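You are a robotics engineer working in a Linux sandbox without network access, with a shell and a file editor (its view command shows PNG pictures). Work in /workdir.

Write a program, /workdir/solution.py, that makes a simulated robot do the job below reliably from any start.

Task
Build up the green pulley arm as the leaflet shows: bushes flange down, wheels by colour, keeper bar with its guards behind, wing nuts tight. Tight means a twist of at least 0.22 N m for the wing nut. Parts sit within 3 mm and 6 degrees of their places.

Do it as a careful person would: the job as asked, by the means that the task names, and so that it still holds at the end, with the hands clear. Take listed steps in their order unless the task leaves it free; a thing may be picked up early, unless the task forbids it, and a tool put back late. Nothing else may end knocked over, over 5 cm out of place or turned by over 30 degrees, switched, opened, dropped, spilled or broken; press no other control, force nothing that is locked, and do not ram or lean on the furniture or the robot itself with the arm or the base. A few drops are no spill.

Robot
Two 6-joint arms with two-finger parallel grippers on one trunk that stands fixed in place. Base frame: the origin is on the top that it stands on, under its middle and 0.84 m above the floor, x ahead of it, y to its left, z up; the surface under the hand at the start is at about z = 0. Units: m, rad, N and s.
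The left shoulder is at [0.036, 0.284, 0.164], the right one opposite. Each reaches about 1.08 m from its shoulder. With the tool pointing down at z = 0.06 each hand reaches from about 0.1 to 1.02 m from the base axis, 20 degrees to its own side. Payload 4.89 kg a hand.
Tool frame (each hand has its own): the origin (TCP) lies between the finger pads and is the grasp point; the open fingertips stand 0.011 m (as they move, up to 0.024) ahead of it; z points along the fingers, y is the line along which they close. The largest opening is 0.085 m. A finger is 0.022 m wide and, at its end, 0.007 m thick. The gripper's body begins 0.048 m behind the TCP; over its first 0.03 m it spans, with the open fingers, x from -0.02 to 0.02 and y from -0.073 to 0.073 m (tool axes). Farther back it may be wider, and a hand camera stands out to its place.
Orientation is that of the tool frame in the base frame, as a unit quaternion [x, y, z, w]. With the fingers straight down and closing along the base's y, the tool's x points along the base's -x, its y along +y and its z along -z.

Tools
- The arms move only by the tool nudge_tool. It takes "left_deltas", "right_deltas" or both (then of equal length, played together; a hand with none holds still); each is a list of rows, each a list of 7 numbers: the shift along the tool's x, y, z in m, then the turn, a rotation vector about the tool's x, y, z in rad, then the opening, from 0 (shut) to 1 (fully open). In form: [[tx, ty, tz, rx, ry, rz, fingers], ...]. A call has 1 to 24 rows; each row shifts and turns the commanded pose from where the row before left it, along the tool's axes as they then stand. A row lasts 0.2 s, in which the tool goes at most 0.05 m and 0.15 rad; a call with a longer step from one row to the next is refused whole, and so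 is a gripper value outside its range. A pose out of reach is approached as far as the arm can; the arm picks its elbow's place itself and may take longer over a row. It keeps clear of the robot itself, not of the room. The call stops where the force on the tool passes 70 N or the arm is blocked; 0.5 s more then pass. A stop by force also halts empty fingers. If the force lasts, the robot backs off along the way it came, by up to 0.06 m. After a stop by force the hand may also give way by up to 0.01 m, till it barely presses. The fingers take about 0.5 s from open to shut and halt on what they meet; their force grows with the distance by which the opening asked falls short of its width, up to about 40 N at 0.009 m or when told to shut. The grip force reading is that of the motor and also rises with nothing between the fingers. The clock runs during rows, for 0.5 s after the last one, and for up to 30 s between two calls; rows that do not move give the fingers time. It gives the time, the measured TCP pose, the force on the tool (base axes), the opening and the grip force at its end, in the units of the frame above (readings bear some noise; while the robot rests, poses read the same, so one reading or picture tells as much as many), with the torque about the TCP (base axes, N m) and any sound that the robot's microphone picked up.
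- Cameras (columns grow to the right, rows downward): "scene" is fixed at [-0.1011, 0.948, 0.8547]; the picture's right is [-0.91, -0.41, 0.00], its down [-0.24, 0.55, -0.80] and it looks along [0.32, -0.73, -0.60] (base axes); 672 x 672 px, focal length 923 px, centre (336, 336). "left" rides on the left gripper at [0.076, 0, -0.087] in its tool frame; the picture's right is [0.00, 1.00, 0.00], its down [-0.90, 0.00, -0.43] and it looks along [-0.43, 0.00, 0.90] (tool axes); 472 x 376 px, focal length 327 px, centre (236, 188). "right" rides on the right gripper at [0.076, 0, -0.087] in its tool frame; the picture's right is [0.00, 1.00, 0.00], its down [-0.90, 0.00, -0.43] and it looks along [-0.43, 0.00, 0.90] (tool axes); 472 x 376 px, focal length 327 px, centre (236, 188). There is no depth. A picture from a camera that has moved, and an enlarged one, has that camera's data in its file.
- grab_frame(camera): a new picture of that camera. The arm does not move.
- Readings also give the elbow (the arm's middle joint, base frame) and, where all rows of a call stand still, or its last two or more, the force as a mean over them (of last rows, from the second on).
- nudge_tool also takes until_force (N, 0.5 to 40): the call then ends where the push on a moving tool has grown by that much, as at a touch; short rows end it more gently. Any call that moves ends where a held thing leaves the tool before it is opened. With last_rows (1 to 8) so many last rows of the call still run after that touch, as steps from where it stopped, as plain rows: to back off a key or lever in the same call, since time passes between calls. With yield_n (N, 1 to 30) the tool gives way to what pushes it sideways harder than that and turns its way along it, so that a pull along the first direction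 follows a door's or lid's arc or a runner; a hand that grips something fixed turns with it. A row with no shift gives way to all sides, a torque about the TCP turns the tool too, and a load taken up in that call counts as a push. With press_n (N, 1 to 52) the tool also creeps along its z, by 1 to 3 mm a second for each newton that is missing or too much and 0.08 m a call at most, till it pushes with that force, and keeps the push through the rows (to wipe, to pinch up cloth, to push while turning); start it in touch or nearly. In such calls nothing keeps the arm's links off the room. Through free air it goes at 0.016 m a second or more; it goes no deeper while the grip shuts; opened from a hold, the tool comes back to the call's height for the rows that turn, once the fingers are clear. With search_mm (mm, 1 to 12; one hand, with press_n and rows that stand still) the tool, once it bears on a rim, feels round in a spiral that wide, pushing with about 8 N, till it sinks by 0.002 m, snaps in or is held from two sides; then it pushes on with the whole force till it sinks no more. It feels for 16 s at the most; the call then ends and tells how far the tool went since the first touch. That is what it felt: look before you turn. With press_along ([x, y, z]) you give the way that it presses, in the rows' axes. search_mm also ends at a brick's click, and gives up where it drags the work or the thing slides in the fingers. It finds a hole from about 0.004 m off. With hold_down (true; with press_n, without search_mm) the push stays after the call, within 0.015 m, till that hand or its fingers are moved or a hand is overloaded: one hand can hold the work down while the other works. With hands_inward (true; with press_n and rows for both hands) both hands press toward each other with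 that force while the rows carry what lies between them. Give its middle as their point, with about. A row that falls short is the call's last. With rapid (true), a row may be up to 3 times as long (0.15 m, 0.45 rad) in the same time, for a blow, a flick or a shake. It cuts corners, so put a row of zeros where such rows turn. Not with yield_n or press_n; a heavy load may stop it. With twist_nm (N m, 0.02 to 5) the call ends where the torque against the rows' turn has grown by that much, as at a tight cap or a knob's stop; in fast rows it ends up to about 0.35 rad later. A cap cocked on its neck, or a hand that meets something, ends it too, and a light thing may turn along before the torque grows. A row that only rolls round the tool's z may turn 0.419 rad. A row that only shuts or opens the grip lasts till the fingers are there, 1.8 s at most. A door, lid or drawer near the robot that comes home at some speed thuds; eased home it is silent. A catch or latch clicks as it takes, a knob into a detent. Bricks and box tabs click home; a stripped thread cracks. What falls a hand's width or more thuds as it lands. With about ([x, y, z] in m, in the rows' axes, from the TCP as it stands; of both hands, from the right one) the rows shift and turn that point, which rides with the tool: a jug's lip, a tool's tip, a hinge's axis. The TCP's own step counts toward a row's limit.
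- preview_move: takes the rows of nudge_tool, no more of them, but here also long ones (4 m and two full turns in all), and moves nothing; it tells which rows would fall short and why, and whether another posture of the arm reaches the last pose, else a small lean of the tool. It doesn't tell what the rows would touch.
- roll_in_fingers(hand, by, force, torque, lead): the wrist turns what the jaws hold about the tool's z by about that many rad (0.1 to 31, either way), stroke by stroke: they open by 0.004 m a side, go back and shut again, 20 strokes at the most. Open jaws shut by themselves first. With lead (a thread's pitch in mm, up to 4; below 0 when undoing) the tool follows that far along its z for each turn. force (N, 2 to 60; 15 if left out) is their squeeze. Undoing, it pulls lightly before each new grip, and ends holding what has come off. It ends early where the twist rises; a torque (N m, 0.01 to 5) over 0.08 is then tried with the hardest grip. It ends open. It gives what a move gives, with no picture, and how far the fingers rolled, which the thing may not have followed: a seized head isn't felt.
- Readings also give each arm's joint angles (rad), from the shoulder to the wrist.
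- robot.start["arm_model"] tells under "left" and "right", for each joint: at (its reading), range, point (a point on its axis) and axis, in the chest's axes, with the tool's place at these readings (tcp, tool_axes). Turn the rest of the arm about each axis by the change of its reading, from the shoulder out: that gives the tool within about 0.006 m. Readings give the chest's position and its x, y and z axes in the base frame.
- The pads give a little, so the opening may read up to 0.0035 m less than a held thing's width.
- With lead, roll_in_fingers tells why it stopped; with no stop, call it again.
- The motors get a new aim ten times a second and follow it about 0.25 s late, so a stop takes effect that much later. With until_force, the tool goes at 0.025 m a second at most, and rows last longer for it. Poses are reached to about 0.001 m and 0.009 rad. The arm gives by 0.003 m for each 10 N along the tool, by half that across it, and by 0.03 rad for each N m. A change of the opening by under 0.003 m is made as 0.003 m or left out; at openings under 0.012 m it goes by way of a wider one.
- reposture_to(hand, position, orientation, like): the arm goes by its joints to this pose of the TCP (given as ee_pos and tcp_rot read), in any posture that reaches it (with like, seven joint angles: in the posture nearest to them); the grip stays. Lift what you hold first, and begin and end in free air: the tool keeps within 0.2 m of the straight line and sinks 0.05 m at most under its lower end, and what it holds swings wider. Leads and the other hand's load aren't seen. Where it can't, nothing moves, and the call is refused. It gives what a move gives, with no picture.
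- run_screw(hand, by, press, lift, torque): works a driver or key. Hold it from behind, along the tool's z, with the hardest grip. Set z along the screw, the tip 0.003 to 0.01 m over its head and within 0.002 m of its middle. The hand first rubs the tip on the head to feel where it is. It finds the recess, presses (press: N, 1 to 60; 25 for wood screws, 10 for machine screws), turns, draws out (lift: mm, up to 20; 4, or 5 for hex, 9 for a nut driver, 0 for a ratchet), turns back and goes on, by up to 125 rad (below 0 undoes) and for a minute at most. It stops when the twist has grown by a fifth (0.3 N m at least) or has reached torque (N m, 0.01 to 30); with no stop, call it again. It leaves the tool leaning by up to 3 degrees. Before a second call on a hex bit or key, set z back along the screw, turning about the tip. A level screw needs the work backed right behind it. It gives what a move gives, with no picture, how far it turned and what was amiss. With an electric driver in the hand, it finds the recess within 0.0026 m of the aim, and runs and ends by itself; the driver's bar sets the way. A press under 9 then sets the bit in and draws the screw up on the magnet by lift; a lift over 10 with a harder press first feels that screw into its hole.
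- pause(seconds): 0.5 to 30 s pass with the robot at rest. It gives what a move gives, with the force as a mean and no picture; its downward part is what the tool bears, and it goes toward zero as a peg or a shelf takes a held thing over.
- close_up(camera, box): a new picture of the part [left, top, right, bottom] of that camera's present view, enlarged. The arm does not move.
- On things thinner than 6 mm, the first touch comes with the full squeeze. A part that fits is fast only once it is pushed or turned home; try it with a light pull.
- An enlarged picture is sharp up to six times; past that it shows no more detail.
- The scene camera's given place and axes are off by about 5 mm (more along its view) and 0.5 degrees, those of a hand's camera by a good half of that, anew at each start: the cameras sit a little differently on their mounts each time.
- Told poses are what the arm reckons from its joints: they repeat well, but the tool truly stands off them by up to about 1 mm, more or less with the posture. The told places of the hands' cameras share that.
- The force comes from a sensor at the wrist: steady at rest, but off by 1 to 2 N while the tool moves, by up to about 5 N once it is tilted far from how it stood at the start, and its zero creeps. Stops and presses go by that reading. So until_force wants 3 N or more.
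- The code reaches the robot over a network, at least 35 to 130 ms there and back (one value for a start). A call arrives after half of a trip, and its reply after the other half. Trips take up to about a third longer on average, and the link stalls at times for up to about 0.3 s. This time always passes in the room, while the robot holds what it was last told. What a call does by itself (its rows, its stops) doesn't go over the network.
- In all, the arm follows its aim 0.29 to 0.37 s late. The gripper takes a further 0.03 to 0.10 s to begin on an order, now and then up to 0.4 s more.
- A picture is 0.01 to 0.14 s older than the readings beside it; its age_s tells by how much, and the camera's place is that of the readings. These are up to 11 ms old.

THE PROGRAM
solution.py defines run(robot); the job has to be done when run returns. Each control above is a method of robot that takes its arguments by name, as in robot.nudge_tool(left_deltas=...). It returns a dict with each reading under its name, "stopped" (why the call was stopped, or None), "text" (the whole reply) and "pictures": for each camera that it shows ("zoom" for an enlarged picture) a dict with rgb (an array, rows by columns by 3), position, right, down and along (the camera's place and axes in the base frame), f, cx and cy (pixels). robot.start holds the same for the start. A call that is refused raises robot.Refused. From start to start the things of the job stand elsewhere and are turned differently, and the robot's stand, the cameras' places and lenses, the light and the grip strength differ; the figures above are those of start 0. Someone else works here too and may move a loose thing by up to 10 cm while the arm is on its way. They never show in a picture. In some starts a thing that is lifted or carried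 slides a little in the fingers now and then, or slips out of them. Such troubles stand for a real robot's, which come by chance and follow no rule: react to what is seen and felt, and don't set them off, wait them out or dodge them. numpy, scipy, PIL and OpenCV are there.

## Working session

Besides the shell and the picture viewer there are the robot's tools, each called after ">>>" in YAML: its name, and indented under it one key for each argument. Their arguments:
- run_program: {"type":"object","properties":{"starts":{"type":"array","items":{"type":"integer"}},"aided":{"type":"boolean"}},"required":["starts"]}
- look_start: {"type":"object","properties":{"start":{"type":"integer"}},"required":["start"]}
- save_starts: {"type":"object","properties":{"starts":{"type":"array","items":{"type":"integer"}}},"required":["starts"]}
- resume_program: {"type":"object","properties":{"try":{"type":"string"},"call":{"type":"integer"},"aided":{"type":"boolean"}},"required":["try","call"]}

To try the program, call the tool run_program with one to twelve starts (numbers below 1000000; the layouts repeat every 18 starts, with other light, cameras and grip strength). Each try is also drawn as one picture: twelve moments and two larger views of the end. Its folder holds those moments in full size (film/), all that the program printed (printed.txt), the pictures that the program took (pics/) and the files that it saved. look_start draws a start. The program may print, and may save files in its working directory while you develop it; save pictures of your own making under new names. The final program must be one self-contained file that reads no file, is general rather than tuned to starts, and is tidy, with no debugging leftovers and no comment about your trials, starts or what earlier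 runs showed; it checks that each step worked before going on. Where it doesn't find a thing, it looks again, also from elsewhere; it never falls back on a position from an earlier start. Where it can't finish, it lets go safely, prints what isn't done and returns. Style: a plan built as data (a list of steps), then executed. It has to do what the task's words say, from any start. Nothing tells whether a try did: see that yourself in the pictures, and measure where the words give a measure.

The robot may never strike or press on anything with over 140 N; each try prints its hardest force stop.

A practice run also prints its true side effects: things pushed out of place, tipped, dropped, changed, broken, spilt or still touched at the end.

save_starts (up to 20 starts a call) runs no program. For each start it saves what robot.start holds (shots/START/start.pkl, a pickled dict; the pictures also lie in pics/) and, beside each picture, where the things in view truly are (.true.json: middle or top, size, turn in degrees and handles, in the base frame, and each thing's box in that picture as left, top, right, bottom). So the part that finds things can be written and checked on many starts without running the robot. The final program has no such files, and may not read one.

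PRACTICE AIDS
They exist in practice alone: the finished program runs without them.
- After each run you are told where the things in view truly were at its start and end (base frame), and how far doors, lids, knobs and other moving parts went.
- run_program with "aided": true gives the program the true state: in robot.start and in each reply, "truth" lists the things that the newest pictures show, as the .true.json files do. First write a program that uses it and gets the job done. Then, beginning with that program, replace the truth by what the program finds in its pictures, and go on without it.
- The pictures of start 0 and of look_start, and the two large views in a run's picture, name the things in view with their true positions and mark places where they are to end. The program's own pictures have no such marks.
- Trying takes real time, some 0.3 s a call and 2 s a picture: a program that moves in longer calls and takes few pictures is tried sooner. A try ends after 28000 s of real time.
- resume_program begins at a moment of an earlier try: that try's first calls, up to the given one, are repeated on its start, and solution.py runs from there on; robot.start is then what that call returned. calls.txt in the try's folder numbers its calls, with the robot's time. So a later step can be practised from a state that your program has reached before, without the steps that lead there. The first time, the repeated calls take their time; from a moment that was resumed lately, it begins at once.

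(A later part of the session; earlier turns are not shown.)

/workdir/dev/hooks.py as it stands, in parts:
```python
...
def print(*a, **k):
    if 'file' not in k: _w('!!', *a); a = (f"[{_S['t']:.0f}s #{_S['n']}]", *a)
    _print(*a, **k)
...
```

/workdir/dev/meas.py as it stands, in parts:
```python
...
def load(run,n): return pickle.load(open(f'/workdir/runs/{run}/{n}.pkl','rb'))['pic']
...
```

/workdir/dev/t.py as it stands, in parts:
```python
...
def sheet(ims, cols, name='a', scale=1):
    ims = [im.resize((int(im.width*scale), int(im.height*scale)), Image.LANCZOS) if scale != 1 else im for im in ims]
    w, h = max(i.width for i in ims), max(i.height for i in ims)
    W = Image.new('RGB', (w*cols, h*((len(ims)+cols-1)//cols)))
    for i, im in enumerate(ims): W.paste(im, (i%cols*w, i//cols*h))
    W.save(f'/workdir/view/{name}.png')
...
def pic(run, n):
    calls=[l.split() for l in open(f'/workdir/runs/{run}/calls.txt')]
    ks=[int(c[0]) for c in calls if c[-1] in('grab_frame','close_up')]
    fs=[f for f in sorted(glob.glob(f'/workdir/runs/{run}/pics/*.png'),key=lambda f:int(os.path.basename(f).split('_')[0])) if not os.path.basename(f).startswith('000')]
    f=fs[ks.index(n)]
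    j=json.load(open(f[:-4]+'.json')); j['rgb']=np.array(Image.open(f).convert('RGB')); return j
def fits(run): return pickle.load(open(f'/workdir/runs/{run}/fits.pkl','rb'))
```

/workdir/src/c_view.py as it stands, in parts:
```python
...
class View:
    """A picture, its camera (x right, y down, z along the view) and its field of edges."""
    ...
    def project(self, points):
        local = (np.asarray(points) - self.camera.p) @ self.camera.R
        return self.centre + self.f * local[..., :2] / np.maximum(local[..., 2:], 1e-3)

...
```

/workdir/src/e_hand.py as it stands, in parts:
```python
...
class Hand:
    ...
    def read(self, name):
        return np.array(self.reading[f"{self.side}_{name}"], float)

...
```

```bash
cd /workdir && cat src/f_job.py
```

```text
# ---------------------------------------------------------------- the job

TRAVEL = 0.125  # TCP height at which the fingers and their load clear the tray and the arm
ABOVE_ALL = 0.29  # and at which they clear what stands round the work
BESIDE = np.array([0.04, 0.0, 0.0])  # from a thing to the TCP, for a steep view of it past the fingers
SURVEYS = [(0.36, 0.02, 0.45), (0.30, 0.04, 0.45), (0.33, -0.12, 0.29), (0.33, 0.18, 0.29),
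           (0.25, -0.12, 0.29), (0.25, 0.18, 0.29)]
FALLEN = 0.8  # the tilt from which on a part counts as fallen over
TIGHT = 0.38  # N m: well over what is asked, and well under what would drag the pulley arm round
STROKE_END = -1.15  # the wrist's roll at the end of a half turn; it leaves room for the tightening
SET_DOWN = pointing(math.pi / 2, (-1.05, 0, 0))  # the tool, when it sets a fallen part upright


class Job:
    def __init__(self, robot):
        self.hand, self.other = Hand(robot, "right"), Hand(robot, "left")
        self.arm = None  # pose of the pulley arm: x from its wall plate to its free end
        self.studs = []  # the studs' tops
        self.ground = None  # opposite corners of the patch of bench that the arm and its parts take up
        self.colours = None  # of the wheels, from the wall plate on
        self.begun = set()  # (kind, station) of the parts that the hand has set about
        self.fitted = set()  # and of those that are home
        self.seen = []  # (kind, colour, point) of the loose parts
        self.clearings = []  # (kind, point) of the flat places from which parts were taken
        self.failed_grips = []  # (point, yaw)
        self.held = None  # (kind, the tool's pose when it took the part, the part's pose in the tool)
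        self.unloaded = 0.0  # what the push last read in free air

    # ---- getting about

    def on_ground(self, point):
        return self.ground is None or np.all((self.ground[0] < point[:2]) & (point[:2] < self.ground[1]))

    def descend(self, target, rest=0):
        """Goes down to the target; off the known ground, by feel."""
        if not self.on_ground(target.p) and self.hand.feel(UP * (target.p - self.hand.pose.p), 6, 5 * MM):
            self.hand.rise(ABOVE_ALL)
            raise Setback("the hand met something on its way down")
        self.hand.move(target, rest=rest)

    def travel(self, point, R=DOWN, z=TRAVEL, rest=2):
        """Goes over a point. If that is off the known ground, it comes to it from above."""
        target = Pose(at_height(point, z), R)
        if z >= ABOVE_ALL or self.on_ground(target.p) or self.on_ground(target.p - BESIDE):
            self.hand.rise(min(z, TRAVEL))
            return self.hand.move(target, rest=rest)
        self.hand.rise(ABOVE_ALL)
        self.hand.move(Pose(at_height(point, ABOVE_ALL), R))
        self.descend(target, rest)

    def overview(self, place):
        if not self.held:
            self.hand.opening = FULL_OPENING
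        self.travel(place, pointing(0, (0, 0.22, 0)), place[2])
        view = self.hand.look()
        return view, TopView(view, 18 * MM, self.hand.fingers())

    def clear_hands(self):
        """Lifts both hands. The idle arm rears up and turns inward, which takes its shoulder out of the way."""
        self.other.rise(0.55)
        self.other.move(Pose(np.array([0.36, 0.05, 0.95]), rz(-0.6) @ ry(-1.4) @ DOWN))
        self.hand.rise(0.42)

    def withdraw(self):
        self.hand.rise(TRAVEL)
        self.hand.move(Pose(np.array([0.35, -0.1, 0.35]), DOWN))

    def let_go(self):
        """Puts back what the hand carries, or else opens it where it is, and lifts it."""
        hand, held, self.held = self.hand, self.held, None
        if held and hand.width > 2 * MM:
            kind, taken_at, _ = held
            self.travel(taken_at.p, taken_at.R, rest=0)
            hand.feel(-UP * TRAVEL, 5, 2.5 * MM)
            self.occupy(taken_at.p)
        if hand.opening == 0:
            hand.set_jaws(min(hand.width + 16 * MM, FULL_OPENING))
        hand.rise(TRAVEL)

    def clearing(self, kind, otherwise):
        """A flat place that has room for such a part, by preference near the middle of the work."""
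        places = [point for former, point in self.clearings if (former is WHEELS or kind is not WHEELS)
                  and all(level_gap(point, note[2]) > 0.045 for note in self.seen)]
        return min(places, key=lambda point: level_gap(point, self.arm.p), default=otherwise)

    def occupy(self, place):
        self.clearings = [clearing for clearing in self.clearings if level_gap(clearing[1], place) > 0.02]

    # ---- finding things

    def find_arm(self):
        """Finds the pulley arm by its colour or, where parts cover that, round where it last stood."""
        model = pulley_arm(sum(kind is WHEELS for kind, _ in self.fitted), (BARS, 1) in self.fitted)
        best = Fit(None, 0.0)
        for place in SURVEYS[1:] + SURVEYS[:1]:
            view, top = self.overview(place)
            best = max(best, recognise_strip(top, top.green(), model, 0), key=lambda one: one.score)
            if best.score < SURE and self.arm:
                poses = [Pose(self.arm.p, rz(0.025 * k) @ self.arm.R) for k in range(-20, 21)]
                nearby = fit(view, model, poses, level_grid(0.11, 3 * MM), [0.01, 0.01, 0.002, 0, 0, 0.05], 2 * MM,
                             keep=8)
                best = max(best, nearby, key=lambda one: one.score)
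            if best.score > SURE:
                break
        if best.score < LIKELY:
            raise Setback("the pulley arm was not found")
        self.arm = Pose(at_height(best.pose.p, 0), best.pose.R)
        self.studs = [self.arm.place([x * MM, 0, STUD_TOP]) for x in STATIONS]

    def on_a_stud(self, view, point):
        """Whether what a view shows at the point may be a stud, or a part that is on one."""
        return any(level_gap(view.on_level(view.project(point), z), top) < 12 * MM
                   for top in self.studs for z in (0.03, 0.045, 0.06))

    def survey(self, place, kind, count):
        """Notes the loose parts of a kind that show from a place, until count of them are noted."""
        view, top = self.overview(place)
        found = []
        for point in {"bush": top.bushes, "wheel": top.wheels, "wing nut": top.nuts}[kind.name]():
            if len(found) == count:
                break
            if self.on_a_stud(view, point) or any(level_gap(point, known) < 0.02 for _, _, known in found):
                continue
            close = self.hand.look_at(point, kind.field)
            part = recognise(close, kind, point, 14 * MM)
            if part.score > (LIKELY if self.on_ground(part.pose.p) else CLEAR):
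                colour = wheel_colour(close, part.pose) if kind is WHEELS else None
                found.append((kind, colour, part.pose.place([0, 0, 0.01])))
        self.seen = [note for note in self.seen if note[0] is not kind] + found

    def find_part(self, kind, colour, near, count):
        """A loose part's pose and the close view that shows it. count: how many of its kind are loose."""
        for place in [None] + SURVEYS:
            if place:
                self.survey(place, kind, count)
            notes = [note for note in self.seen if note[0] is kind and colour in (None, note[1])]
            for note in sorted(notes, key=lambda note: level_gap(note[2], near)):
                self.seen = [other for other in self.seen if other is not note]
                self.hand.opening = kind.opening
                self.travel(note[2] + BESIDE)
                view = self.hand.look_at(note[2], kind.field)
                part = recognise(view, kind, note[2], 18 * MM)
                if part.score > LIKELY and (colour is None or wheel_colour(view, part.pose) == colour):
                    return part.pose, view
        raise Setback(f"no loose {colour + ' ' if colour else ''}{kind.name} was found")

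    def find_bar(self):
        for place in SURVEYS:
            _, top = self.overview(place)
            found = recognise_strip(top, top.black(), BAR, 21 * MM)
            if found.score > FAINT:
                self.hand.opening = BARS.opening
                self.travel(found.pose.p, pointing(heading(found.pose.R[:, 0])), 0.16)
                found = fit(self.hand.look(), BAR, [found.pose], level_grid(0.015, 1 * MM),
                            [0.01, 0.01, 0.01, 0.1, 0.03, 0.05], 0.8 * MM, self.hand.fingers())
                if found.score > LIKELY:
                    return found.pose
        raise Setback("the keeper bar was not found")

    def measure_stud(self, station):
        """Measures a stud's top from where the hand is. Tells whether it stands where it was thought to."""
        expected = self.studs[station]
        found = fit(self.hand.look_at(expected, 0.04), STUD_END, [Pose(expected, UPRIGHT)],
                    level_grid(6 * MM, 0.3 * MM), [0.01, 0.01, 0, 0, 0, 0], 0.25 * MM)
        if found.score > LIKELY:
            self.studs[station] = found.pose.p
        return found.score > LIKELY

    def measure_held(self):
        """The pose of the carried part in the tool's frame."""
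        hand = self.hand
        kind, taken_at, expected = self.held
        if abs(hand.width - kind.width) > 3 * MM:
            raise Setback(f"the {kind.name} is no longer in the fingers")
        tool, pivot = hand.pose, np.array([0, 0, 0.018])
        view = hand.look() if kind is BARS else hand.look_at((tool @ expected).place([0, 0, 0.01]), 0.7 * kind.field)
        best = Fit(None, 0.0)
        for steps, radius in ((0, 3 * MM), (8, 10 * MM)):
            tilts = np.arange(-steps, steps + 1) * 0.06
            spins = tilts[::2] if kind is NUTS else [0]
            poses = [tool @ Pose(pivot - ry(tilt) @ pivot, ry(tilt)) @ expected @ Pose(np.zeros(3), rz(spin))
                     for tilt in tilts for spin in spins]
            shifts = level_grid(radius, 0.6 * MM)[:, [0, 2, 1]] @ tool.R.T
            found = fit(view, kind.model, poses, shifts, [0.005] * 3 + [0.05] * 3, 0.4 * MM, hand.fingers(), keep=5)
            best = max(best, found, key=lambda one: one.score)
            if best.score > SURE:
                break
        if best.score > FAINT:
            self.held = (kind, taken_at, tool.inverse() @ best.pose)
        return self.held[2]

    def seen_on_stud(self, kind, station):
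        """Looks at a stud, and returns the pose of the part of that kind on it, or None."""
        place = self.studs[station]
        self.travel(place + BESIDE)
        if kind is BARS:
            view, origin, attitudes = self.hand.look(), self.arm_middle().p, [self.arm_middle().R]
        else:
            view, origin = self.hand.look_at(at_height(place, kind.seat + 0.012), 0.7 * kind.field), place
            attitudes = [pose.R for pose in kind.standing]
        heights = np.arange(kind.seat - 2 * MM, STUD_TOP + 2 * MM, 0.8 * MM)
        shifts = np.vstack([level_grid(1.2 * MM, 0.6 * MM) + UP * (z - kind.seat) for z in heights])
        screens = self.hand.fingers() + [face_planes(stud(0) * MM + at_height(top, 0)) for top in self.studs]
        found = fit(view, kind.model, [Pose(at_height(origin, kind.seat), R) for R in attitudes], shifts,
                    [0.003] * 3 + [0.03] * 3, 0.4 * MM, screens)
        return found.pose if found.score > FAINT else None

    def arm_middle(self):
        """The middle of the row of studs, and its direction, as last measured."""
        return Pose(np.mean(self.studs, axis=0), rz(heading(self.studs[-1] - self.studs[0])))

    # ---- preparing

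    def take_stock(self):
        """Finds the wheels. With the pulley arm they mark out the ground where the hand has room."""
        wheels = {}
        for place in SURVEYS:
            self.survey(place, WHEELS, len(self.colours))
            wheels.update({colour: point for _, colour, point in self.seen})
            if len(wheels) == len(self.colours):
                points = np.array([*self.studs, *wheels.values()])[:, :2]
                self.ground = (points.min(axis=0) - 0.05, points.max(axis=0) + 0.05)
                return
        raise Setback("the four wheels were not found")

    def calibrate(self):
        """Finds how the camera sits on its mount, from several views of one wheel."""
        hand = self.hand
        wheel, _ = self.find_part(WHEELS, None, self.arm.p + [0, 0.1, 0], 4)
        top = wheel.place([0, 0, 16 * MM])
        hand.opening = FULL_OPENING
        views = []
        for offset, yaw, lean in (((0.03, 0.05, 0.13), 0, 0), ((0, 0, 0.07), 1.5, 0), ((0, 0, 0.07), 0, 0.3),
                                  ((0, 0, 0.07), -1.5, 0), ((0, 0, 0.07), 0, -0.45), ((0, -0.04, 0.19), 0, 0)):
            hand.move(Pose(top + ry(lean) @ offset, pointing(yaw, (0, lean, 0))), rest=2)
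            views.append(hand.look_at(top, 0.095))
        lens, centre, ring = hand.lens, wheel.p, circle(0.025, 16 * MM)

        def misses(values):
            for view in views:
                view.correct(values[:7])
            return np.concatenate([((view.project(ring + values[7:]) - uv) / view.scale(centre)).ravel()
                                   for view, uv in zip(views, seen)])

        usual = np.array([0.003] * 3 + [0.006] * 3 + [0.004])
        for radius in (12 * MM, 2 * MM):
            fits = [fit(view, WHEEL, [Pose(centre, UPRIGHT)], level_grid(radius, 0.6 * MM), [0.01] * 3 + [0] * 3,
                        0.6 * MM) for view in views]
            seen = [view.project(ring + found.pose.p) for view, found in zip(views, fits)]
            values = least_squares(lambda x: np.r_[misses(x) / (0.4 * MM), x[:7] / usual], np.r_[lens, centre],
                                   x_scale=MM).x
            worst = np.abs(misses(values)).max()
            lens, centre = values[:7], values[7:]
        if worst > 0.8 * MM or min(found.score for found in fits) < LIKELY:
            raise Setback("the views of the wheel do not agree")
        hand.lens = lens
        self.seen.append((WHEELS, wheel_colour(views[0], Pose(centre, UPRIGHT)), top))

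    def read_leaflet(self):
        hand, readings = self.hand, []
        for ahead, aside, lean in ((0.13, -0.1, -0.55), (0.1, 0.0, -0.6), (0.1, -0.2, -0.6), (0.13, -0.1, -0.3)):
            hand.move(Pose(at_height(self.arm.p + [ahead, aside, 0], 0.34), pointing(0, (0, lean, 0))), rest=1)
            for across, width in ((0.5, 1), (0.3, 0.55), (0.6, 0.55)):
                readings += wheel_orders(hand.enlarge(hand.size * [across, 0.3], hand.size[0] * width).rgb)
            order = max(readings, key=readings.count, default=None)
            if readings.count(order) >= max(2, 0.75 * len(readings)):
                self.colours = order
                return
        raise Setback("the order of the wheels could not be read from the leaflet")

    # ---- taking parts

    def grip_yaw(self, kind, part, view):
        """The yaw at which to take a standing part: along a nut's wings, else where the fingers have most room."""
        if kind is NUTS:
            return wrap(heading(part.R[:, 0]) + 0.5, math.pi) - 0.5
        gap = np.linspace(kind.width / 2 + 2 * MM, kind.opening / 2 + 12 * MM, 9)
        footprint = np.array([(x, side * y, z) for x in np.linspace(-0.013, 0.013, 14) for y in gap
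                              for side in (1, -1) for z in (2 * MM, 17 * MM)])
        yaws = np.arange(-7, 5) * math.pi / 12
        crowding = clutter(view, kind.model, part, [part.p + footprint @ rz(yaw).T for yaw in yaws])
        tried = sum(np.cos(yaws - yaw) ** 8 for point, yaw in self.failed_grips if level_gap(point, part.p) < 0.01)
        return yaws[np.argmin(np.array(crowding) + 0.003 * np.abs(yaws) + tried)]

    def reach_down(self, z, width):
        """Feels down to that height. At a touch it lifts by as much as the fingers lengthen in closing to the width."""
        hand = self.hand
        if hand.feel(UP * (z - hand.pose.p[2]), 4, 2 * MM):
            hand.move(hand.pose.shifted(UP * (fingertips(width) - fingertips(hand.opening) + 0.7 * MM)))

    def take(self, kind, part, yaw):
        """Grips a standing part from above and lifts it."""
        hand = self.hand
        self.failed_grips.append((part.p, yaw))
        self.travel(part.p, pointing(yaw), rest=0)
        self.descend(Pose(at_height(part.p, max(part.p[2] + 0.06, 0.075)), pointing(yaw)), rest=2)
        view = hand.look() if kind is BARS else hand.look_at(part.place([0, 0, 0.01]), 0.7 * kind.field)
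        again = fit(view, kind.model, [part], level_grid(5 * MM, 0.6 * MM), [0.005, 0.005, 0.001, 0, 0, 0.05],
                    0.5 * MM, hand.fingers())
        if again.score < LIKELY:
            raise Setback(f"the {kind.name} is no longer where it was")
        part = again.pose
        meant, highest = part.p[2] + np.array(kind.tips) + fingertips(kind.width)
        self.descend(Pose(at_height(part.p, meant + 0.028), pointing(yaw)), rest=1)
        self.reach_down(meant, kind.width)
        if hand.pose.p[2] > highest:
            raise HemmedIn(f"the fingers met something on their way down to the {kind.name}")
        hand.set_jaws(0)
        if abs(hand.width - kind.width) > 2 * MM:
            raise Setback(f"the fingers did not close on the {kind.name}")
        self.failed_grips.pop()
        in_tool = hand.pose.inverse() @ part
        self.held = (kind, hand.pose, Pose(in_tool.p * [1, 0, 1], in_tool.R))
        if kind in (BUSHES, WHEELS):
            self.clearings.append((kind, part.p))
        hand.move(hand.pose.shifted(UP * 0.02), pace=0.01)

    def pick_up(self, kind, width, tolerance):
        """Closes the fingers on a part that is only to be set down elsewhere, and lifts it."""
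        hand = self.hand
        hand.set_jaws(0)
        if abs(hand.width - width) > tolerance:
            raise Setback(f"the fingers did not close on the {kind.name}")
        if self.caught():
            raise Setback(f"what was taken for a {kind.name} is not loose")
        self.held = (kind, hand.pose, None)
        hand.move(hand.pose.shifted(UP * 0.015), pace=0.01)

    def set_down(self, kind, place):
        """Lowers the carried part until it touches, and lets go of it."""
        hand = self.hand
        hand.feel(-UP * 0.06, 4, 1.5 * MM)
        self.held = None
        hand.set_jaws(hand.width + 10 * MM)
        hand.move(hand.pose.shifted(UP * 0.04), pace=0.01)
        hand.rise(TRAVEL)
        self.occupy(place)
        self.seen.append((kind, None, at_height(place, 0.014)))
        return place

    def stand_up(self, kind, part):
        """Takes a fallen part across its axis, swings it nearly upright and sets it down on a flat place."""
        hand = self.hand
        axis, centre = part.R[:, 2], part.place([0, 0, kind.lying_grip])
        across = unit(np.cross(axis, UP))
        if kind is NUTS:
            across = unit(across + part.R[:, 0] * np.sign(part.R[:, 0] @ across))
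        lean, yaw = lean_and_yaw(np.column_stack([axis, across, np.cross(axis, across)]))
        bearing = hand.bearing(centre)
        R = pointing(bearing + np.clip(wrap(yaw - bearing), -ROLL_RANGE, ROLL_RANGE), lean)
        hand.opening = kind.lying_width + 6 * MM
        self.travel(centre, R, rest=0)
        grip = Pose(centre - R[:, 2] * (fingertips(hand.opening) - 5 * MM), R)
        self.descend(grip.shifted(UP * (kind.lying_width / 2 + 16 * MM)))
        hand.align(grip.shifted(UP * (kind.lying_width / 2 + 8 * MM)))
        self.unloaded = hand.push
        self.reach_down(grip.p[2] - 6 * MM, kind.lying_width)
        if hand.pose.p[2] > grip.p[2] + 5 * MM:
            raise HemmedIn(f"the fingers met something on their way down to the fallen {kind.name}")
        self.pick_up(kind, kind.lying_width, 3 * MM)
        place = self.clearing(kind, centre)
        self.travel(place, pointing(lean_and_yaw(SET_DOWN)[1]), rest=0)
        hand.move(Pose(at_height(place, 0.09) - SET_DOWN[:, 2] * 0.02, SET_DOWN))
        hand.move(hand.pose.shifted(-UP * 0.04), rest=2)
        return self.set_down(kind, place)

    def move_out(self, kind, part):
        """Pinches a hemmed-in part by its top, a standing nut by its wings and a fallen part by its end faces,
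        and carries it to a flat place."""
        hand = self.hand
        standing = part.tilt < FALLEN
        width, closing = (4 * MM, part.R[:, 1]) if standing else (kind.length, part.R[:, 2])
        centre = part.place([0, 0, kind.length * (1 if standing else 0.5)])
        R = pointing(wrap(heading(closing) - math.pi / 2, math.pi))
        hand.opening = width + 9 * MM
        self.travel(centre, R, rest=0)
        self.descend(Pose(at_height(centre, centre[2] + 0.06), R))
        hand.align(Pose(at_height(centre, centre[2] + 0.045), R))
        self.unloaded = hand.push
        self.reach_down(centre[2] + fingertips(width), width)
        self.pick_up(kind, width, 3 * MM)
        place = self.clearing(kind, centre)
        self.travel(place, R, rest=0)
        self.descend(Pose(at_height(place, 0.065), R), rest=2)
        return self.set_down(kind, place)

    def fetch(self, kind, station):
        if kind is BARS:
            bar = self.find_bar()
            return self.take(kind, bar, wrap(heading(bar.R[:, 0]) + math.pi / 2, math.pi) - math.pi / 2)
        colour, near = self.colours[station] if kind is WHEELS else None, self.studs[station]
        for _ in range(4):
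            part, view = self.find_part(kind, colour, near, 4 - station)
            try:
                if part.tilt < FALLEN:
                    return self.take(kind, part, self.grip_yaw(kind, part, view))
                near = self.stand_up(kind, part)
            except HemmedIn:
                if part.tilt < FALLEN and kind is not NUTS:
                    raise
                near = self.move_out(kind, part)
        raise Setback(f"the {kind.name} could not be set upright")

    # ---- fitting parts

    def hold_over(self, kind, station, yaw=None):
        """Brings the carried part in line with its stud or studs, just over their tops."""
        hand = self.hand
        for last in (False, True):
            if kind is BARS:
                row = self.arm_middle()
                tool = row.R @ self.held[2].R.T
                self.travel(self.studs[station] + row.R @ [0, 0.035, 0] + tool[:, 0] * -0.05,
                            pointing(lean_and_yaw(tool)[1]))
            else:
                self.travel(self.studs[station] + BESIDE)
            before = self.studs[station]
            if self.measure_stud(station):
                break
            if last:
                raise Setback("the stud was not found")
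            self.find_arm()
        held = self.measure_held()
        if kind is BARS:
            target = row.shifted(self.studs[station] - before)
        else:
            swing = np.cross((DOWN @ held.R)[:, 2], UP)
            R = turn(unit(swing) * math.asin(np.linalg.norm(swing))) @ DOWN @ held.R
            target = Pose(self.studs[station], rz(yaw or 0) @ R)
        tool = target.shifted(UP * 3 * MM) @ held.inverse()
        hand.move(Pose(at_height(tool.p, TRAVEL), tool.R))
        hand.align(tool)
        self.unloaded = hand.push
        return held

    def caught(self):
        """Tries with a light pull whether the part in the fingers holds on to something."""
        for _ in range(2):
            self.hand.shift(UP * 4 * MM, 1 * MM, rest=2)
            if self.hand.push < self.unloaded - 3.5:
                self.hand.shift(-UP * 3 * MM, 1 * MM)
                return True
        return False

    def slide_on(self, kind, station):
        """Lowers the carried part over its stud as far as it goes lightly, and lets go of it."""
        hand = self.hand
        for depth in (9 * MM, 9 * MM, 3.5 * MM):
            held = self.hold_over(kind, station)
            hand.feel(-UP * 9 * MM, 5, 1.2 * MM)
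            if (hand.pose @ held).p[2] > STUD_TOP - 1.5 * MM:
                continue
            borne = hand.feel(UP * (kind.seat - 5 * MM - (hand.pose @ held).p[2]), 11, 2 * MM)
            underside = (hand.pose @ held).p[2]
            if underside < STUD_TOP - depth and (borne or underside > kind.seat - 3.5 * MM) or self.caught():
                self.held = None
                hand.set_jaws(kind.opening)
                return hand.rise(TRAVEL)
        raise Setback(f"the {kind.name} does not go over the stud")

    def press_home(self, kind, station):
        """Presses a part down with the fingertips, to either side of the stud."""
        hand = self.hand
        middle = self.arm_middle()
        place = middle.p if kind is BARS else self.studs[station]
        R = pointing(heading(middle.R[:, 0]) + math.pi / 2)
        hand.opening = kind.press_gap
        self.travel(place, R, rest=1)
        hand.align(Pose(at_height(place, STUD_TOP + 8 * MM + fingertips(kind.press_gap)), R))
        face = kind.seat + kind.press_face
        hand.feel(UP * (face - 2 * MM - hand.tip_height), 5, 2.5 * MM)
        for _ in range(14):
            hand.shift(-UP * 3.9 * MM, 1 * MM)
            if hand.push > (20 if hand.tip_height < face + 0.3 * MM else 48):
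                break
        hand.rise(TRAVEL)

    def resume(self, kind, station):
        """The pose of a part that an earlier attempt has left on its stud, or None."""
        part = self.seen_on_stud(kind, station) if (kind, station) in self.begun else None
        self.begun.add((kind, station))
        return part

    def fit_part(self, kind, station):
        """Sees to it that the part is on its stud and home."""
        part = self.resume(kind, station)
        if part is None:
            self.fetch(kind, station)
            self.slide_on(kind, station)
            part = self.seen_on_stud(kind, station)
        if part is not None and (kind is WHEELS or part.p[2] > kind.seat + 1.8 * MM):
            self.press_home(kind, station)
            part = self.seen_on_stud(kind, station)
        if part is None or part.p[2] > kind.seat + 1.8 * MM:
            raise Setback(f"the {kind.name} is not home")
        self.fitted.add((kind, station))

    def start_thread(self, station):
        """Sets the carried nut on its stud and turns it until a light pull shows that the thread has taken."""
        hand = self.hand
        for _ in range(3):
            held = self.hold_over(NUTS, station, hand.bearing(self.studs[station]) + 2.75)
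            if not hand.feel(-UP * 7 * MM, 4, 1 * MM):
                continue
            step = hand.row(rotation=hand.pose.R.T @ -UP * ROW_TURN)
            hand.send([step] * round((hand.roll - STROKE_END) / ROW_TURN), press_n=5, about=[float(v) for v in held.p])
            if self.caught():
                self.held = None
                hand.set_jaws(0.05)
                return lean_and_yaw(hand.pose.R)[1]
        raise Setback("the wing nut's thread does not take")

    def wind_tight(self, at_rest):
        """Turns the gripped nut on in small steps, until two in a row have met the full twist, or one much more."""
        hand, twists = self.hand, [0.0, 0.0]
        while min(twists[-2:]) < TIGHT and twists[-1] < 1.35 * TIGHT:
            if hand.roll < 0.08 - ROLL_RANGE or len(twists) > 26:
                raise Setback("the wing nut is not tight yet")
            hand.send(hand.roll_rows(0.08, 0.04))
            twists.append(hand.twist - at_rest)

    def screw_down(self, station, wings):
        """Runs a started nut down in half turns and tightens it. wings: the heading of its wings."""
        hand, place = self.hand, self.studs[station]
        lowest = hand.bearing(place) + STROKE_END + 0.3
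        hand.opening = 0.05
        grip = Pose(at_height(place, NUTS.seat + 3.5 * MM + fingertips(NUTS.width)),
                    pointing(lowest + (wings - lowest) % math.pi))
        if level_gap(hand.pose.p, place) > 5 * MM:
            self.travel(place, grip.R, rest=0)
        else:
            hand.send(hand.roll_rows(-2.9))
        hand.align(grip)
        for _ in range(20):
            at_rest = hand.twist
            hand.set_jaws(0)
            if abs(hand.width - NUTS.width) > 2.5 * MM:
                raise Setback("the fingers did not close on the wing nut's hub")
            if hand.send(hand.roll_rows(hand.roll - STROKE_END), twist_nm=0.12):
                self.wind_tight(at_rest)
                hand.set_jaws(0.05)
                return hand.rise(TRAVEL)
            hand.opening = 0.05
            hand.send([hand.row()] + hand.roll_rows(-math.pi))
        raise Setback("the wing nut does not get tight")

    def fit_nut(self, station):
        nut = self.resume(NUTS, station)
        if nut is None:
            self.fetch(NUTS, station)
            self.screw_down(station, self.start_thread(station))
        else:
            self.screw_down(station, heading(nut.R[:, 0]))
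        nut = self.seen_on_stud(NUTS, station)
        if nut is None or nut.p[2] > NUTS.seat + 2.5 * MM:
            raise Setback("the wing nut is not down on the bar")
```

```bash
cd /workdir && cat dev/t.py dev/lg.py dev/show.py dev/stat.py; ls runs 2>/dev/null | tail -20; ls
```

```text
import sys, pickle, glob, time
for _f in sorted(glob.glob('/workdir/src/[a-z]_*.py')): exec(compile(open(_f).read(), _f, 'exec'))
from PIL import Image, ImageDraw
np.set_printoptions(suppress=True, linewidth=200, precision=3)
I0 = np.zeros(7)
CAL = pickle.load(open('/workdir/dev/cal.pkl','rb'))
S12 = [0,2,4,5,7,8,11,12,13,14,15,16]
def L(run, n): return pickle.load(open(f'/workdir/runs/{run}/{n}.pkl', 'rb'))
def tru(d, name): return [t for t in d['truth'] if name in t['name']]
def draw(view, items=(), text='', k=1, screens=()):
    im = Image.fromarray(view.rgb.astype(np.uint8)); im = im.resize((im.width*k, im.height*k), Image.BICUBIC); D = ImageDraw.Draw(im)
    for model, pose in items:
        for u, v in view.project(model.edges(pose, view.camera.p, screens)[0]) * k:
            D.rectangle([u-.5, v-.5, u+.5, v+.5], fill=(255, 0, 255))
    D.text((3, 3), text, fill=(0, 255, 255), stroke_width=1, stroke_fill=(0,0,0)); return im
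def sheet(ims, cols, name='a', scale=1):
    ims = [im.resize((int(im.width*scale), int(im.height*scale)), Image.LANCZOS) if scale != 1 else im for im in ims]
    w, h = max(i.width for i in ims), max(i.height for i in ims)
    W = Image.new('RGB', (w*cols, h*((len(ims)+cols-1)//cols)))
    for i, im in enumerate(ims): W.paste(im, (i%cols*w, i//cols*h))
    W.save(f'/workdir/view/{name}.png')
import json, os
def pic(run, n):
    calls=[l.split() for l in open(f'/workdir/runs/{run}/calls.txt')]
    ks=[int(c[0]) for c in calls if c[-1] in('grab_frame','close_up')]
    fs=[f for f in sorted(glob.glob(f'/workdir/runs/{run}/pics/*.png'),key=lambda f:int(os.path.basename(f).split('_')[0])) if not os.path.basename(f).startswith('000')]
    f=fs[ks.index(n)]
    j=json.load(open(f[:-4]+'.json')); j['rgb']=np.array(Image.open(f).convert('RGB')); return j
def fits(run): return pickle.load(open(f'/workdir/runs/{run}/fits.pkl','rb'))
import sys,re,glob
# lg.py run_start pattern [n0 n1]  : compact log lines
def lines(run):
    a,b=run.split('_'); return open(f'/workdir/runs/{a}_start{b}/log.txt').read().split('\n')
def short(l):
    l=re.sub(r'stopped in row\s*(\d+) \((right|left) hand\): ',r'S\1:',l).replace('the force on the tool changed by a','force').replace('the torque grew by the amount asked; the','twist')
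    l=re.sub(r'(\w+)/(\w+)/\w+',r'\1/\2',l); l=re.sub(r'\s+',' ',l).replace("'until_force': ",'uf').replace("'press_n': ",'pn').replace('[ ','[').replace(' ]',']').replace(', ',' ')
    return l[:190]
if __name__=='__main__':
  for run in sys.argv[1].split(','):
    n0,n1=(int(sys.argv[3]),int(sys.argv[4])) if len(sys.argv)>3 else (0,99999)
    print('--',run)
    for l in lines(run):
        m=re.search(r'#(\d+)',l)
        if m and n0<=int(m.group(1))<=n1 and re.search(sys.argv[2],l): print(short(l))
exec(open('/workdir/dev/t.py').read())
# show.py cols run:n,n,n run:n ...
ims=[]
for a in sys.argv[2:]:
    run,ns=a.split(':'); run=os.path.basename(glob.glob(f'/workdir/runs/{run.split("_")[0]}_start{run.split("_")[1]}')[0]); F=fits(run)
    for n in map(int,ns.split(',')):
        fs=[f for f in F if f[0]==n]
        if not fs: ims.append(draw(View(pic(run,n),I0),[],f'{run} #{n}')); continue
        f=max(fs,key=lambda f:f[4])
        ims.append(draw(View(pic(run,n),f[5]),[(globals()[f[1]],Pose(f[2],f[3]))],f'{run} #{n} {f[7]} {f[4]:.2f}',screens=f[6]))
sheet(ims,int(sys.argv[1]))
import sys,glob,re,pickle,numpy as np
for run in sorted(glob.glob(f'/workdir/runs/{sys.argv[1]}_*')):
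    L=open(run+'/log.txt').read().split('\n'); out=[]; step=''
    tw=[];prev=None
    for l in L:
        if '== STEP' in l: step=l.split('STEP')[1]
        if 'HELD' in l:
            v=[float(x) for x in re.findall(r'-?\d+\.\d*',l.split('HELD')[1])]
            nom={'bush':32,'wheel':22.3,'bar':23.5,'nut':26.2}; z=[n for k,n in nom.items() if k in step][0]
            if abs(v[0])>2 or abs(v[2]-z)>2 or abs(v[3])>2.5 or abs(v[4])>3.2: out.append(('HELD',l.split()[1],step[-16:],v))
        if 'left the tool' in l and 'rise' not in l: out.append(('LEFT',l.split()[1],l.split()[2]))
        if 'heard' in l: out.append(('SOUND',l.split()[1],l.split('heard')[1][:20]))
        m=re.search(r'wind_tight.*Tz (\S+)',l)
        if m: prev=float(m.group(1))
        elif prev is not None: tw.append(prev); prev=None
    F=pickle.load(open(run+'/fits.pkl','rb')); by={}
    for f in F:
        if 'find_part' in f[7] or f[7].startswith(('take','measure_','seen_on_stud/fit')): by.setdefault((f[0],f[7],f[1]),[]).append(f[4])
    low=[(k[0],k[1].split('/')[0],k[2],round(max(v),2)) for k,v in by.items() if max(v)<0.53]
    pulls=[re.search(r'F \[.*, (\S+)\] Tz',l).group(1) for l in L if 'shift/caught/start_thread' in l][::2]
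    print(run.split('/')[-1],'holds',sum('HELD' in l for l in L),'twist',tw,'pull',' '.join(pulls),out,low)
021_start56
021_start57
021_start59
021_start60
021_start61
021_start63
021_start64
021_start66
021_start67
021_start69
021_start70
021_start71
022_start56
022_start67
022_start72
022_start73
022_start75
022_start80
022_start83
022_start86
build.sh
dev
pics
runs
shots
solution.py
src
start0
view
```

```bash
cd /workdir && for s in 56 67 72 73 75 80 83 86; do python3 dev/lg.py 022_$s 'DROP|!!' | cut -c1-130; done
```

```text
-- 022_56
 88.4 #72 DROP bush row 0 of 2
 92.8 #75 !! fit the bush on stud 2: the bush is no longer in the fingers
 178.8 #143 DROP bush row 0 of 1
 197.0 #156 !! fit the bush on stud 4: the bush is no longer in the fingers
 242.6 #185 !! fit the bush on stud 4: the fingers did not close on the bush
 456.2 #322 DROP wheel row 0 of 2
 462.4 #326 !! fit the wheel on stud 2: the wheel is no longer in the fingers
 588.6 #425 DROP wheel row 0 of 2
 594.0 #428 !! fit the wheel on stud 4: the wheel is no longer in the fingers
 672.9 #488 DROP keeper bar row 0 of 2
 675.6 #490 !! fit the keeper bar: the keeper bar is no longer in the fingers
 781.5 #564 DROP wing nut row 4 of 5
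 784.8 #566 !! screw the wing nut tight on stud 2: the wing nut is no longer in the fingers
 989.7 #689 DROP wing nut row 0 of 2
 993.9 #692 !! screw the wing nut tight on stud 4: the wing nut is no longer in the fingers
1017.8 #707 !! screw the wing nut tight on stud 4: the right hand did not get through: S2:the force on the tool p
-- 022_67
 51.1 #42 !! fit the bush on stud 1: the bush is no longer where it was
 98.6 #79 DROP bush row 0 of 2
 102.8 #82 !! fit the bush on stud 2: the bush is no longer in the fingers
 182.5 #147 DROP bush row 3 of 9
 186.7 #149 !! fit the bush on stud 4: the bush is no longer in the fingers
 222.2 #181 !! fit the bush on stud 4: no loose bush was found
 260.4 #213 !! fit the bush on stud 4: no loose bush was found
 298.3 #245 !! fit the bush on stud 4: no loose bush was found
 298.3 #245 !! FAILED fit the bush on stud 4
 368.5 #300 DROP wheel row 0 of 1
 378.7 #309 !! fit the wheel on stud 2: the wheel is no longer in the fingers
 403.3 #363 !! fit the wheel on stud 2: no loose yellow wheel was found
 429.2 #416 !! fit the wheel on stud 2: no loose yellow wheel was found
 455.4 #469 !! fit the wheel on stud 2: no loose yellow wheel was found
 455.4 #469 !! FAILED fit the wheel on stud 2
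 470.9 #481 !! fit the wheel on stud 3: the fingers met something on their way down to the wheel
 547.5 #542 DROP wheel row 4 of 8
 551.5 #544 !! fit the wheel on stud 4: the wheel is no longer in the fingers
 581.6 #591 !! fit the wheel on stud 4: no loose blue wheel was found
 614.8 #637 !! fit the wheel on stud 4: no loose blue wheel was found
 647.7 #682 !! fit the wheel on stud 4: no loose blue wheel was found
 647.7 #682 !! FAILED fit the wheel on stud 4
 664.1 #694 !! fit the keeper bar: the keeper bar was not found
 682.4 #708 !! fit the keeper bar: the keeper bar was not found
 700.8 #722 !! fit the keeper bar: the keeper bar was not found
 719.5 #736 !! fit the keeper bar: the keeper bar was not found
 719.5 #736 !! FAILED fit the keeper bar
 739.1 #753 DROP wing nut row 0 of 2
 743.6 #756 !! screw the wing nut tight on stud 1: the wing nut is no longer in the fingers
 802.0 #796 DROP wing nut row 2 of 5
 805.4 #798 !! screw the wing nut tight on stud 2: the wing nut is no longer in the fingers
 951.4 #887 DROP wing nut row 12 of 28
 980.3 #901 !! screw the wing nut tight on stud 4: the wing nut is no longer in the fingers
1110.3 #1007 !! screw the wing nut tight on stud 4: no loose wing nut was found
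1233.8 #1117 !! screw the wing nut tight on stud 4: no loose wing nut was found
1355.6 #1215 !! screw the wing nut tight on stud 4: no loose wing nut was found
1355.6 #1215 !! FAILED screw the wing nut tight on stud 4
-- 022_72
 109.0 #82 DROP bush row 3 of 4
 112.1 #84 !! fit the bush on stud 2: the bush is no longer in the fingers
 239.3 #176 !! fit the bush on stud 4: the fingers did not close on the bush
 265.6 #193 !! fit the bush on stud 4: the right hand did not get through: S2:the force on the tool p
 319.7 #224 !! fit the bush on stud 4: the fingers did not close on the bush
 349.2 #244 !! fit the bush on stud 4: the fingers did not close on the bush
 352.3 #246 !! FAILED fit the bush on stud 4
 370.1 #255 DROP wheel row 1 of 2
 376.3 #259 !! fit the wheel on stud 1: the wheel is no longer in the fingers
 448.0 #317 DROP wheel row 0 of 2
 453.3 #320 !! fit the wheel on stud 2: the wheel is no longer in the fingers
 465.9 #333 !! fit the wheel on stud 2: the wheel is no longer where it was
 592.2 #430 DROP wheel row 6 of 8
 596.4 #432 !! fit the wheel on stud 4: the wheel is no longer in the fingers
 621.8 #477 !! fit the wheel on stud 4: no loose blue wheel was found
 649.2 #521 !! fit the wheel on stud 4: no loose blue wheel was found
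 677.9 #565 !! fit the wheel on stud 4: no loose blue wheel was found
 677.9 #565 !! FAILED fit the wheel on stud 4
 727.2 #585 !! fit the keeper bar: the keeper bar was not found
 777.1 #607 !! fit the keeper bar: the keeper bar was not found
 826.8 #629 !! fit the keeper bar: the keeper bar was not found
 877.6 #651 !! fit the keeper bar: the keeper bar was not found
 877.6 #651 !! FAILED fit the keeper bar
 899.1 #669 DROP wing nut row 0 of 2
 903.9 #672 !! screw the wing nut tight on stud 1: the wing nut is no longer in the fingers
 966.8 #713 DROP wing nut row 0 of 5
 970.2 #715 !! screw the wing nut tight on stud 2: the wing nut is no longer in the fingers
1068.3 #778 !! screw the wing nut tight on stud 3: the stud was not found
1131.5 #817 !! screw the wing nut tight on stud 3: the stud was not found
1198.7 #859 !! screw the wing nut tight on stud 3: the stud was not found
1257.4 #899 !! screw the wing nut tight on stud 3: the stud was not found
1270.7 #904 !! FAILED screw the wing nut tight on stud 3
1292.0 #918 DROP wing nut row 2 of 5
1295.3 #920 !! screw the wing nut tight on stud 4: the wing nut is no longer in the fingers
1382.0 #995 !! screw the wing nut tight on stud 4: no loose wing nut was found
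1469.3 #1064 !! screw the wing nut tight on stud 4: no loose wing nut was found
1561.5 #1127 !! screw the wing nut tight on stud 4: no loose wing nut was found
1561.5 #1127 !! FAILED screw the wing nut tight on stud 4
-- 022_73
 89.0 #70 DROP bush row 0 of 2
 94.5 #74 !! fit the bush on stud 2: the bush is no longer in the fingers
 181.8 #142 DROP bush row 0 of 1
 200.4 #155 !! fit the bush on stud 4: the bush is no longer in the fingers
 306.8 #235 DROP wheel row 2 of 7
 310.7 #237 !! fit the wheel on stud 2: the wheel is no longer in the fingers
 335.0 #282 !! fit the wheel on stud 2: no loose yellow wheel was found
 360.2 #327 !! fit the wheel on stud 2: no loose yellow wheel was found
 385.0 #371 !! fit the wheel on stud 2: no loose yellow wheel was found
 385.0 #371 !! FAILED fit the wheel on stud 2
 456.5 #425 !! fit the wheel on stud 4: the fingers did not close on the wheel
 475.5 #440 !! fit the wheel on stud 4: the fingers met something on their way down to the wheel
 501.6 #459 DROP wheel row 0 of 1
 512.8 #468 !! fit the wheel on stud 4: the wheel is no longer in the fingers
 533.7 #498 !! fit the wheel on stud 4: no loose blue wheel was found
 533.7 #498 !! FAILED fit the wheel on stud 4
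 549.6 #508 DROP keeper bar row 0 of 3
 555.0 #512 !! fit the keeper bar: the keeper bar is no longer in the fingers
 662.4 #575 !! fit the keeper bar: the keeper bar is not home
 685.9 #594 !! fit the keeper bar: the keeper bar is not home
 708.6 #613 !! fit the keeper bar: the keeper bar is not home
 708.6 #613 !! FAILED fit the keeper bar
 769.4 #647 !! screw the wing nut tight on stud 1: the stud was not found
 841.7 #680 !! screw the wing nut tight on stud 1: the stud was not found
 880.3 #699 !! screw the wing nut tight on stud 1: the fingers did not close on the wing nut
 951.4 #730 !! screw the wing nut tight on stud 1: the stud was not found
 965.7 #735 !! FAILED screw the wing nut tight on stud 1
 986.4 #751 DROP wing nut row 1 of 4
1035.0 #767 !! screw the wing nut tight on stud 2: the wing nut is no longer in the fingers
1141.7 #838 DROP wing nut row 22 of 28
1165.7 #849 !! screw the wing nut tight on stud 4: the wing nut is no longer in the fingers
1249.4 #929 !! screw the wing nut tight on stud 4: no loose wing nut was found
1342.3 #1009 !! screw the wing nut tight on stud 4: no loose wing nut was found
1453.6 #1087 !! screw the wing nut tight on stud 4: no loose wing nut was found
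1453.6 #1087 !! FAILED screw the wing nut tight on stud 4
-- 022_75
 91.5 #70 DROP bush row 0 of 4
 94.6 #72 !! fit the bush on stud 2: the bush is no longer in the fingers
 182.4 #136 DROP bush row 2 of 3
 188.5 #140 !! fit the bush on stud 4: the bush is no longer in the fingers
 297.9 #220 DROP wheel row 5 of 7
 301.8 #222 !! fit the wheel on stud 2: the wheel is no longer in the fingers
 317.8 #241 !! fit the wheel on stud 2: the wheel is no longer where it was
 343.5 #285 !! fit the wheel on stud 2: no loose yellow wheel was found
 368.0 #327 !! fit the wheel on stud 2: no loose yellow wheel was found
 368.0 #327 !! FAILED fit the wheel on stud 2
 440.5 #382 DROP wheel row 0 of 2
 446.1 #385 !! fit the wheel on stud 4: the wheel is no longer in the fingers
 524.0 #444 DROP keeper bar row 0 of 1
 544.0 #457 !! fit the keeper bar: the keeper bar is no longer in the fingers
 564.4 #472 !! fit the keeper bar: the keeper bar was not found
 583.5 #486 !! fit the keeper bar: the keeper bar was not found
 601.1 #500 !! fit the keeper bar: the keeper bar was not found
 601.1 #500 !! FAILED fit the keeper bar
 666.8 #544 DROP wing nut row 0 of 2
 671.6 #547 !! screw the wing nut tight on stud 2: the wing nut is no longer in the fingers
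 777.3 #614 DROP wing nut row 1 of 2
 782.5 #618 !! screw the wing nut tight on stud 4: the wing nut is no longer in the fingers
-- 022_80
 91.1 #71 DROP bush row 0 of 2
 95.5 #74 !! fit the bush on stud 2: the bush is no longer in the fingers
 182.2 #143 DROP bush row 0 of 1
 197.4 #155 !! fit the bush on stud 4: the bush is not home
 295.8 #229 DROP wheel row 0 of 2
 301.9 #233 !! fit the wheel on stud 2: the wheel is no longer in the fingers
 419.7 #325 DROP wheel row 6 of 8
 424.0 #327 !! fit the wheel on stud 4: the wheel is no longer in the fingers
 447.5 #369 !! fit the wheel on stud 4: no loose blue wheel was found
 473.8 #406 !! fit the wheel on stud 4: no loose blue wheel was found
 498.8 #447 !! fit the wheel on stud 4: no loose blue wheel was found
 498.8 #447 !! FAILED fit the wheel on stud 4
 518.4 #459 DROP keeper bar row 0 of 2
 521.0 #461 !! fit the keeper bar: the keeper bar is no longer in the fingers
 628.4 #534 DROP wing nut row 0 of 5
 631.7 #536 !! screw the wing nut tight on stud 2: the wing nut is no longer in the fingers
 712.4 #588 !! screw the wing nut tight on stud 3: the fingers did not close on the wing nut
 799.8 #645 !! screw the wing nut tight on stud 4: the fingers did not close on the wing nut
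 961.6 #769 !! screw the wing nut tight on stud 4: no loose wing nut was found
1076.1 #849 !! screw the wing nut tight on stud 4: no loose wing nut was found
1161.7 #927 !! screw the wing nut tight on stud 4: no loose wing nut was found
1161.7 #927 !! FAILED screw the wing nut tight on stud 4
-- 022_83
 38.1 #29 !! calibrate the camera: the views of the wheel do not agree
 132.8 #99 DROP bush row 1 of 2
 137.6 #102 !! fit the bush on stud 2: the bush is no longer in the fingers
 226.7 #168 DROP bush row 3 of 6
 230.3 #170 !! fit the bush on stud 4: the bush is no longer in the fingers
 268.8 #204 !! fit the bush on stud 4: no loose bush was found
 303.0 #234 !! fit the bush on stud 4: no loose bush was found
 338.8 #264 !! fit the bush on stud 4: no loose bush was found
 338.8 #264 !! FAILED fit the bush on stud 4
 413.7 #317 DROP wheel row 2 of 7
 417.7 #319 !! fit the wheel on stud 2: the wheel is no longer in the fingers
 441.4 #359 !! fit the wheel on stud 2: the wheel is no longer where it was
 469.0 #409 !! fit the wheel on stud 2: no loose yellow wheel was found
 495.3 #449 !! fit the wheel on stud 2: the wheel is no longer where it was
 496.5 #450 !! FAILED fit the wheel on stud 2
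 568.9 #506 DROP wheel row 7 of 8
 573.1 #508 !! fit the wheel on stud 4: the wheel is no longer in the fingers
 590.5 #527 !! fit the wheel on stud 4: the wheel is no longer where it was
 608.0 #546 !! fit the wheel on stud 4: the wheel is no longer where it was
 627.3 #565 !! fit the wheel on stud 4: the wheel is no longer where it was
 628.5 #566 !! FAILED fit the wheel on stud 4
 647.5 #577 DROP keeper bar row 0 of 2
 651.6 #580 !! fit the keeper bar: the keeper bar is no longer in the fingers
 719.2 #631 !! screw the wing nut tight on stud 1: the fingers did not close on the wing nut
 779.9 #670 DROP wing nut row 0 of 2
 785.7 #674 !! screw the wing nut tight on stud 2: the wing nut is no longer in the fingers
 905.4 #753 !! screw the wing nut tight on stud 4: the fingers did not close on the wing nut
 938.0 #779 !! screw the wing nut tight on stud 4: the fingers did not close on the wing nut
 997.7 #821 DROP wing nut row 1 of 2
1003.8 #825 !! screw the wing nut tight on stud 4: the wing nut is no longer in the fingers
-- 022_86
 92.4 #72 DROP bush row 2 of 4
 95.5 #74 !! fit the bush on stud 2: the bush is no longer in the fingers
 179.4 #138 !! fit the bush on stud 4: the fingers met something on their way down to the bush
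 198.4 #152 !! fit the bush on stud 4: the fingers met something on their way down to the bush
 216.0 #166 !! fit the bush on stud 4: the fingers met something on their way down to the bush
 234.9 #180 !! fit the bush on stud 4: the fingers met something on their way down to the bush
 236.0 #181 !! FAILED fit the bush on stud 4
 249.4 #189 DROP wheel row 0 of 2
 255.7 #193 !! fit the wheel on stud 1: the wheel is no longer in the fingers
 327.1 #249 DROP wheel row 5 of 7
 331.0 #251 !! fit the wheel on stud 2: the wheel is no longer in the fingers
 366.2 #304 !! fit the wheel on stud 2: the wheel is no longer where it was
 400.7 #357 !! fit the wheel on stud 2: the wheel is no longer where it was
 435.6 #410 !! fit the wheel on stud 2: the wheel is no longer where it was
 436.9 #411 !! FAILED fit the wheel on stud 2
 513.0 #471 DROP wheel row 0 of 1
 524.1 #480 !! fit the wheel on stud 4: the wheel is no longer in the fingers
 541.0 #498 !! fit the wheel on stud 4: the wheel is no longer where it was
 568.5 #538 !! fit the wheel on stud 4: no loose blue wheel was found
 595.2 #577 !! fit the wheel on stud 4: no loose blue wheel was found
 595.2 #577 !! FAILED fit the wheel on stud 4
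 611.2 #587 !! fit the keeper bar: the fingers met something on their way down to the keeper bar
 631.3 #600 !! fit the keeper bar: the fingers met something on their way down to the keeper bar
 651.8 #613 !! fit the keeper bar: the fingers met something on their way down to the keeper bar
 672.5 #626 !! fit the keeper bar: the fingers met something on their way down to the keeper bar
 673.6 #627 !! FAILED fit the keeper bar
 695.8 #644 DROP wing nut row 4 of 5
 699.1 #646 !! screw the wing nut tight on stud 1: the wing nut is no longer in the fingers
 761.5 #689 DROP wing nut row 7 of 30
 791.1 #703 !! screw the wing nut tight on stud 2: the wing nut is no longer in the fingers
 919.0 #782 !! screw the wing nut tight on stud 3: the fingers did not close on the wing nut
 931.8 #791 !! screw the wing nut tight on stud 3: the right hand did not get through: S2:the force on the tool p
 970.1 #817 !! screw the wing nut tight on stud 3: the right hand did not get through: S2:the force on the tool p
 982.0 #825 !! screw the wing nut tight on stud 3: the right hand did not get through: S2:the force on the tool p
 982.0 #825 !! FAILED screw the wing nut tight on stud 3
 995.4 #833 !! screw the wing nut tight on stud 4: the right hand did not get through: S2:the force on the tool p
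1011.2 #843 !! screw the wing nut tight on stud 4: the right hand did not get through: S2:the force on the tool p
1027.5 #853 !! screw the wing nut tight on stud 4: the right hand did not get through: S2:the force on the tool p
1065.8 #880 !! screw the wing nut tight on stud 4: the fingers did not close on the wing nut
1068.0 #882 !! FAILED screw the wing nut tight on stud 4
```

```bash
cd /workdir && cat > dev/cases.py <<'EOF'
exec(open('/workdir/dev/t.py').read())
def truth_at(run, n):
    T = pickle.load(open(f'/workdir/runs/{run}/truth.pkl','rb')); ks=[k for k in T if k<=n]
    return T[max(ks)] if ks else []
def pics_between(run,n0,n1):
    calls=[l.split() for l in open(f'/workdir/runs/{run}/calls.txt')]
    return [(int(c[0]),c[-1]) for c in calls if c[-1] in('grab_frame','close_up') and n0<=int(c[0])<=n1]
def lens_of(run,n):
    F=[f for f in fits(run) if f[0]<=n]; return F[-1][5]
def tfind(run,n,name):
    return [t for t in truth_at(run,n) if name in t['name']]
EOF
python3 - <<'EOF'
exec(open('/workdir/dev/cases.py').read())
C=[('67',309,'yellow'),('67',544,'blue'),('72',432,'blue'),('73',237,'yellow'),('73',468,'blue'),('75',222,'yellow'),('80',327,'blue'),('83',319,'yellow'),('83',508,'blue'),('86',251,'yellow'),('86',480,'blue')]
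ims=[]
for s,n,c in C:
    run='022_start'+s
    g=[k for k,w in pics_between(run,n,n+30) if w=='grab_frame'][0]
    t=[t for t in tfind(run,g,'wheel') if c in t['name']]
    if s=='67' and n==309: print(t)
    v=View(pic(run,g),lens_of(run,g))
    if not t: print(s,n,'none'); continue
    p=np.array(t[0].get('middle',t[0].get('position')))
    uv=v.project(p); print(s,g,c,p,t[0].get('size'))
    im=Image.fromarray(v.rgb.astype(np.uint8)).crop((int(uv[0]-60),int(uv[1]-60),int(uv[0]+60),int(uv[1]+60))).resize((300,300),Image.BICUBIC)
    ImageDraw.Draw(im).text((3,3),f'{s} #{g} {c}',fill=(0,255,255)); ims.append(im)
sheet(ims,4)
EOF
```

```text
[{'name': 'yellow pulley wheel', 'centre': [0.219, 0.012, 0.022], 'size': [0.056, 0.056, 0.016], 'yaw': -68.0, 'tilt': 34, 'foot_top_z': [-0.005, 0.05]}]Traceback (most recent call last):
  File "<stdin>", line 12, in <module>
  File "/workdir/src/c_view.py", line 34, in project
    local = (np.asarray(points) - self.camera.p) @ self.camera.R
             ~~~~~~~~~~~~~~~~~~~^~~~~~~~~~~~~~~
TypeError: unsupported operand type(s) for -: 'NoneType' and 'float'
```

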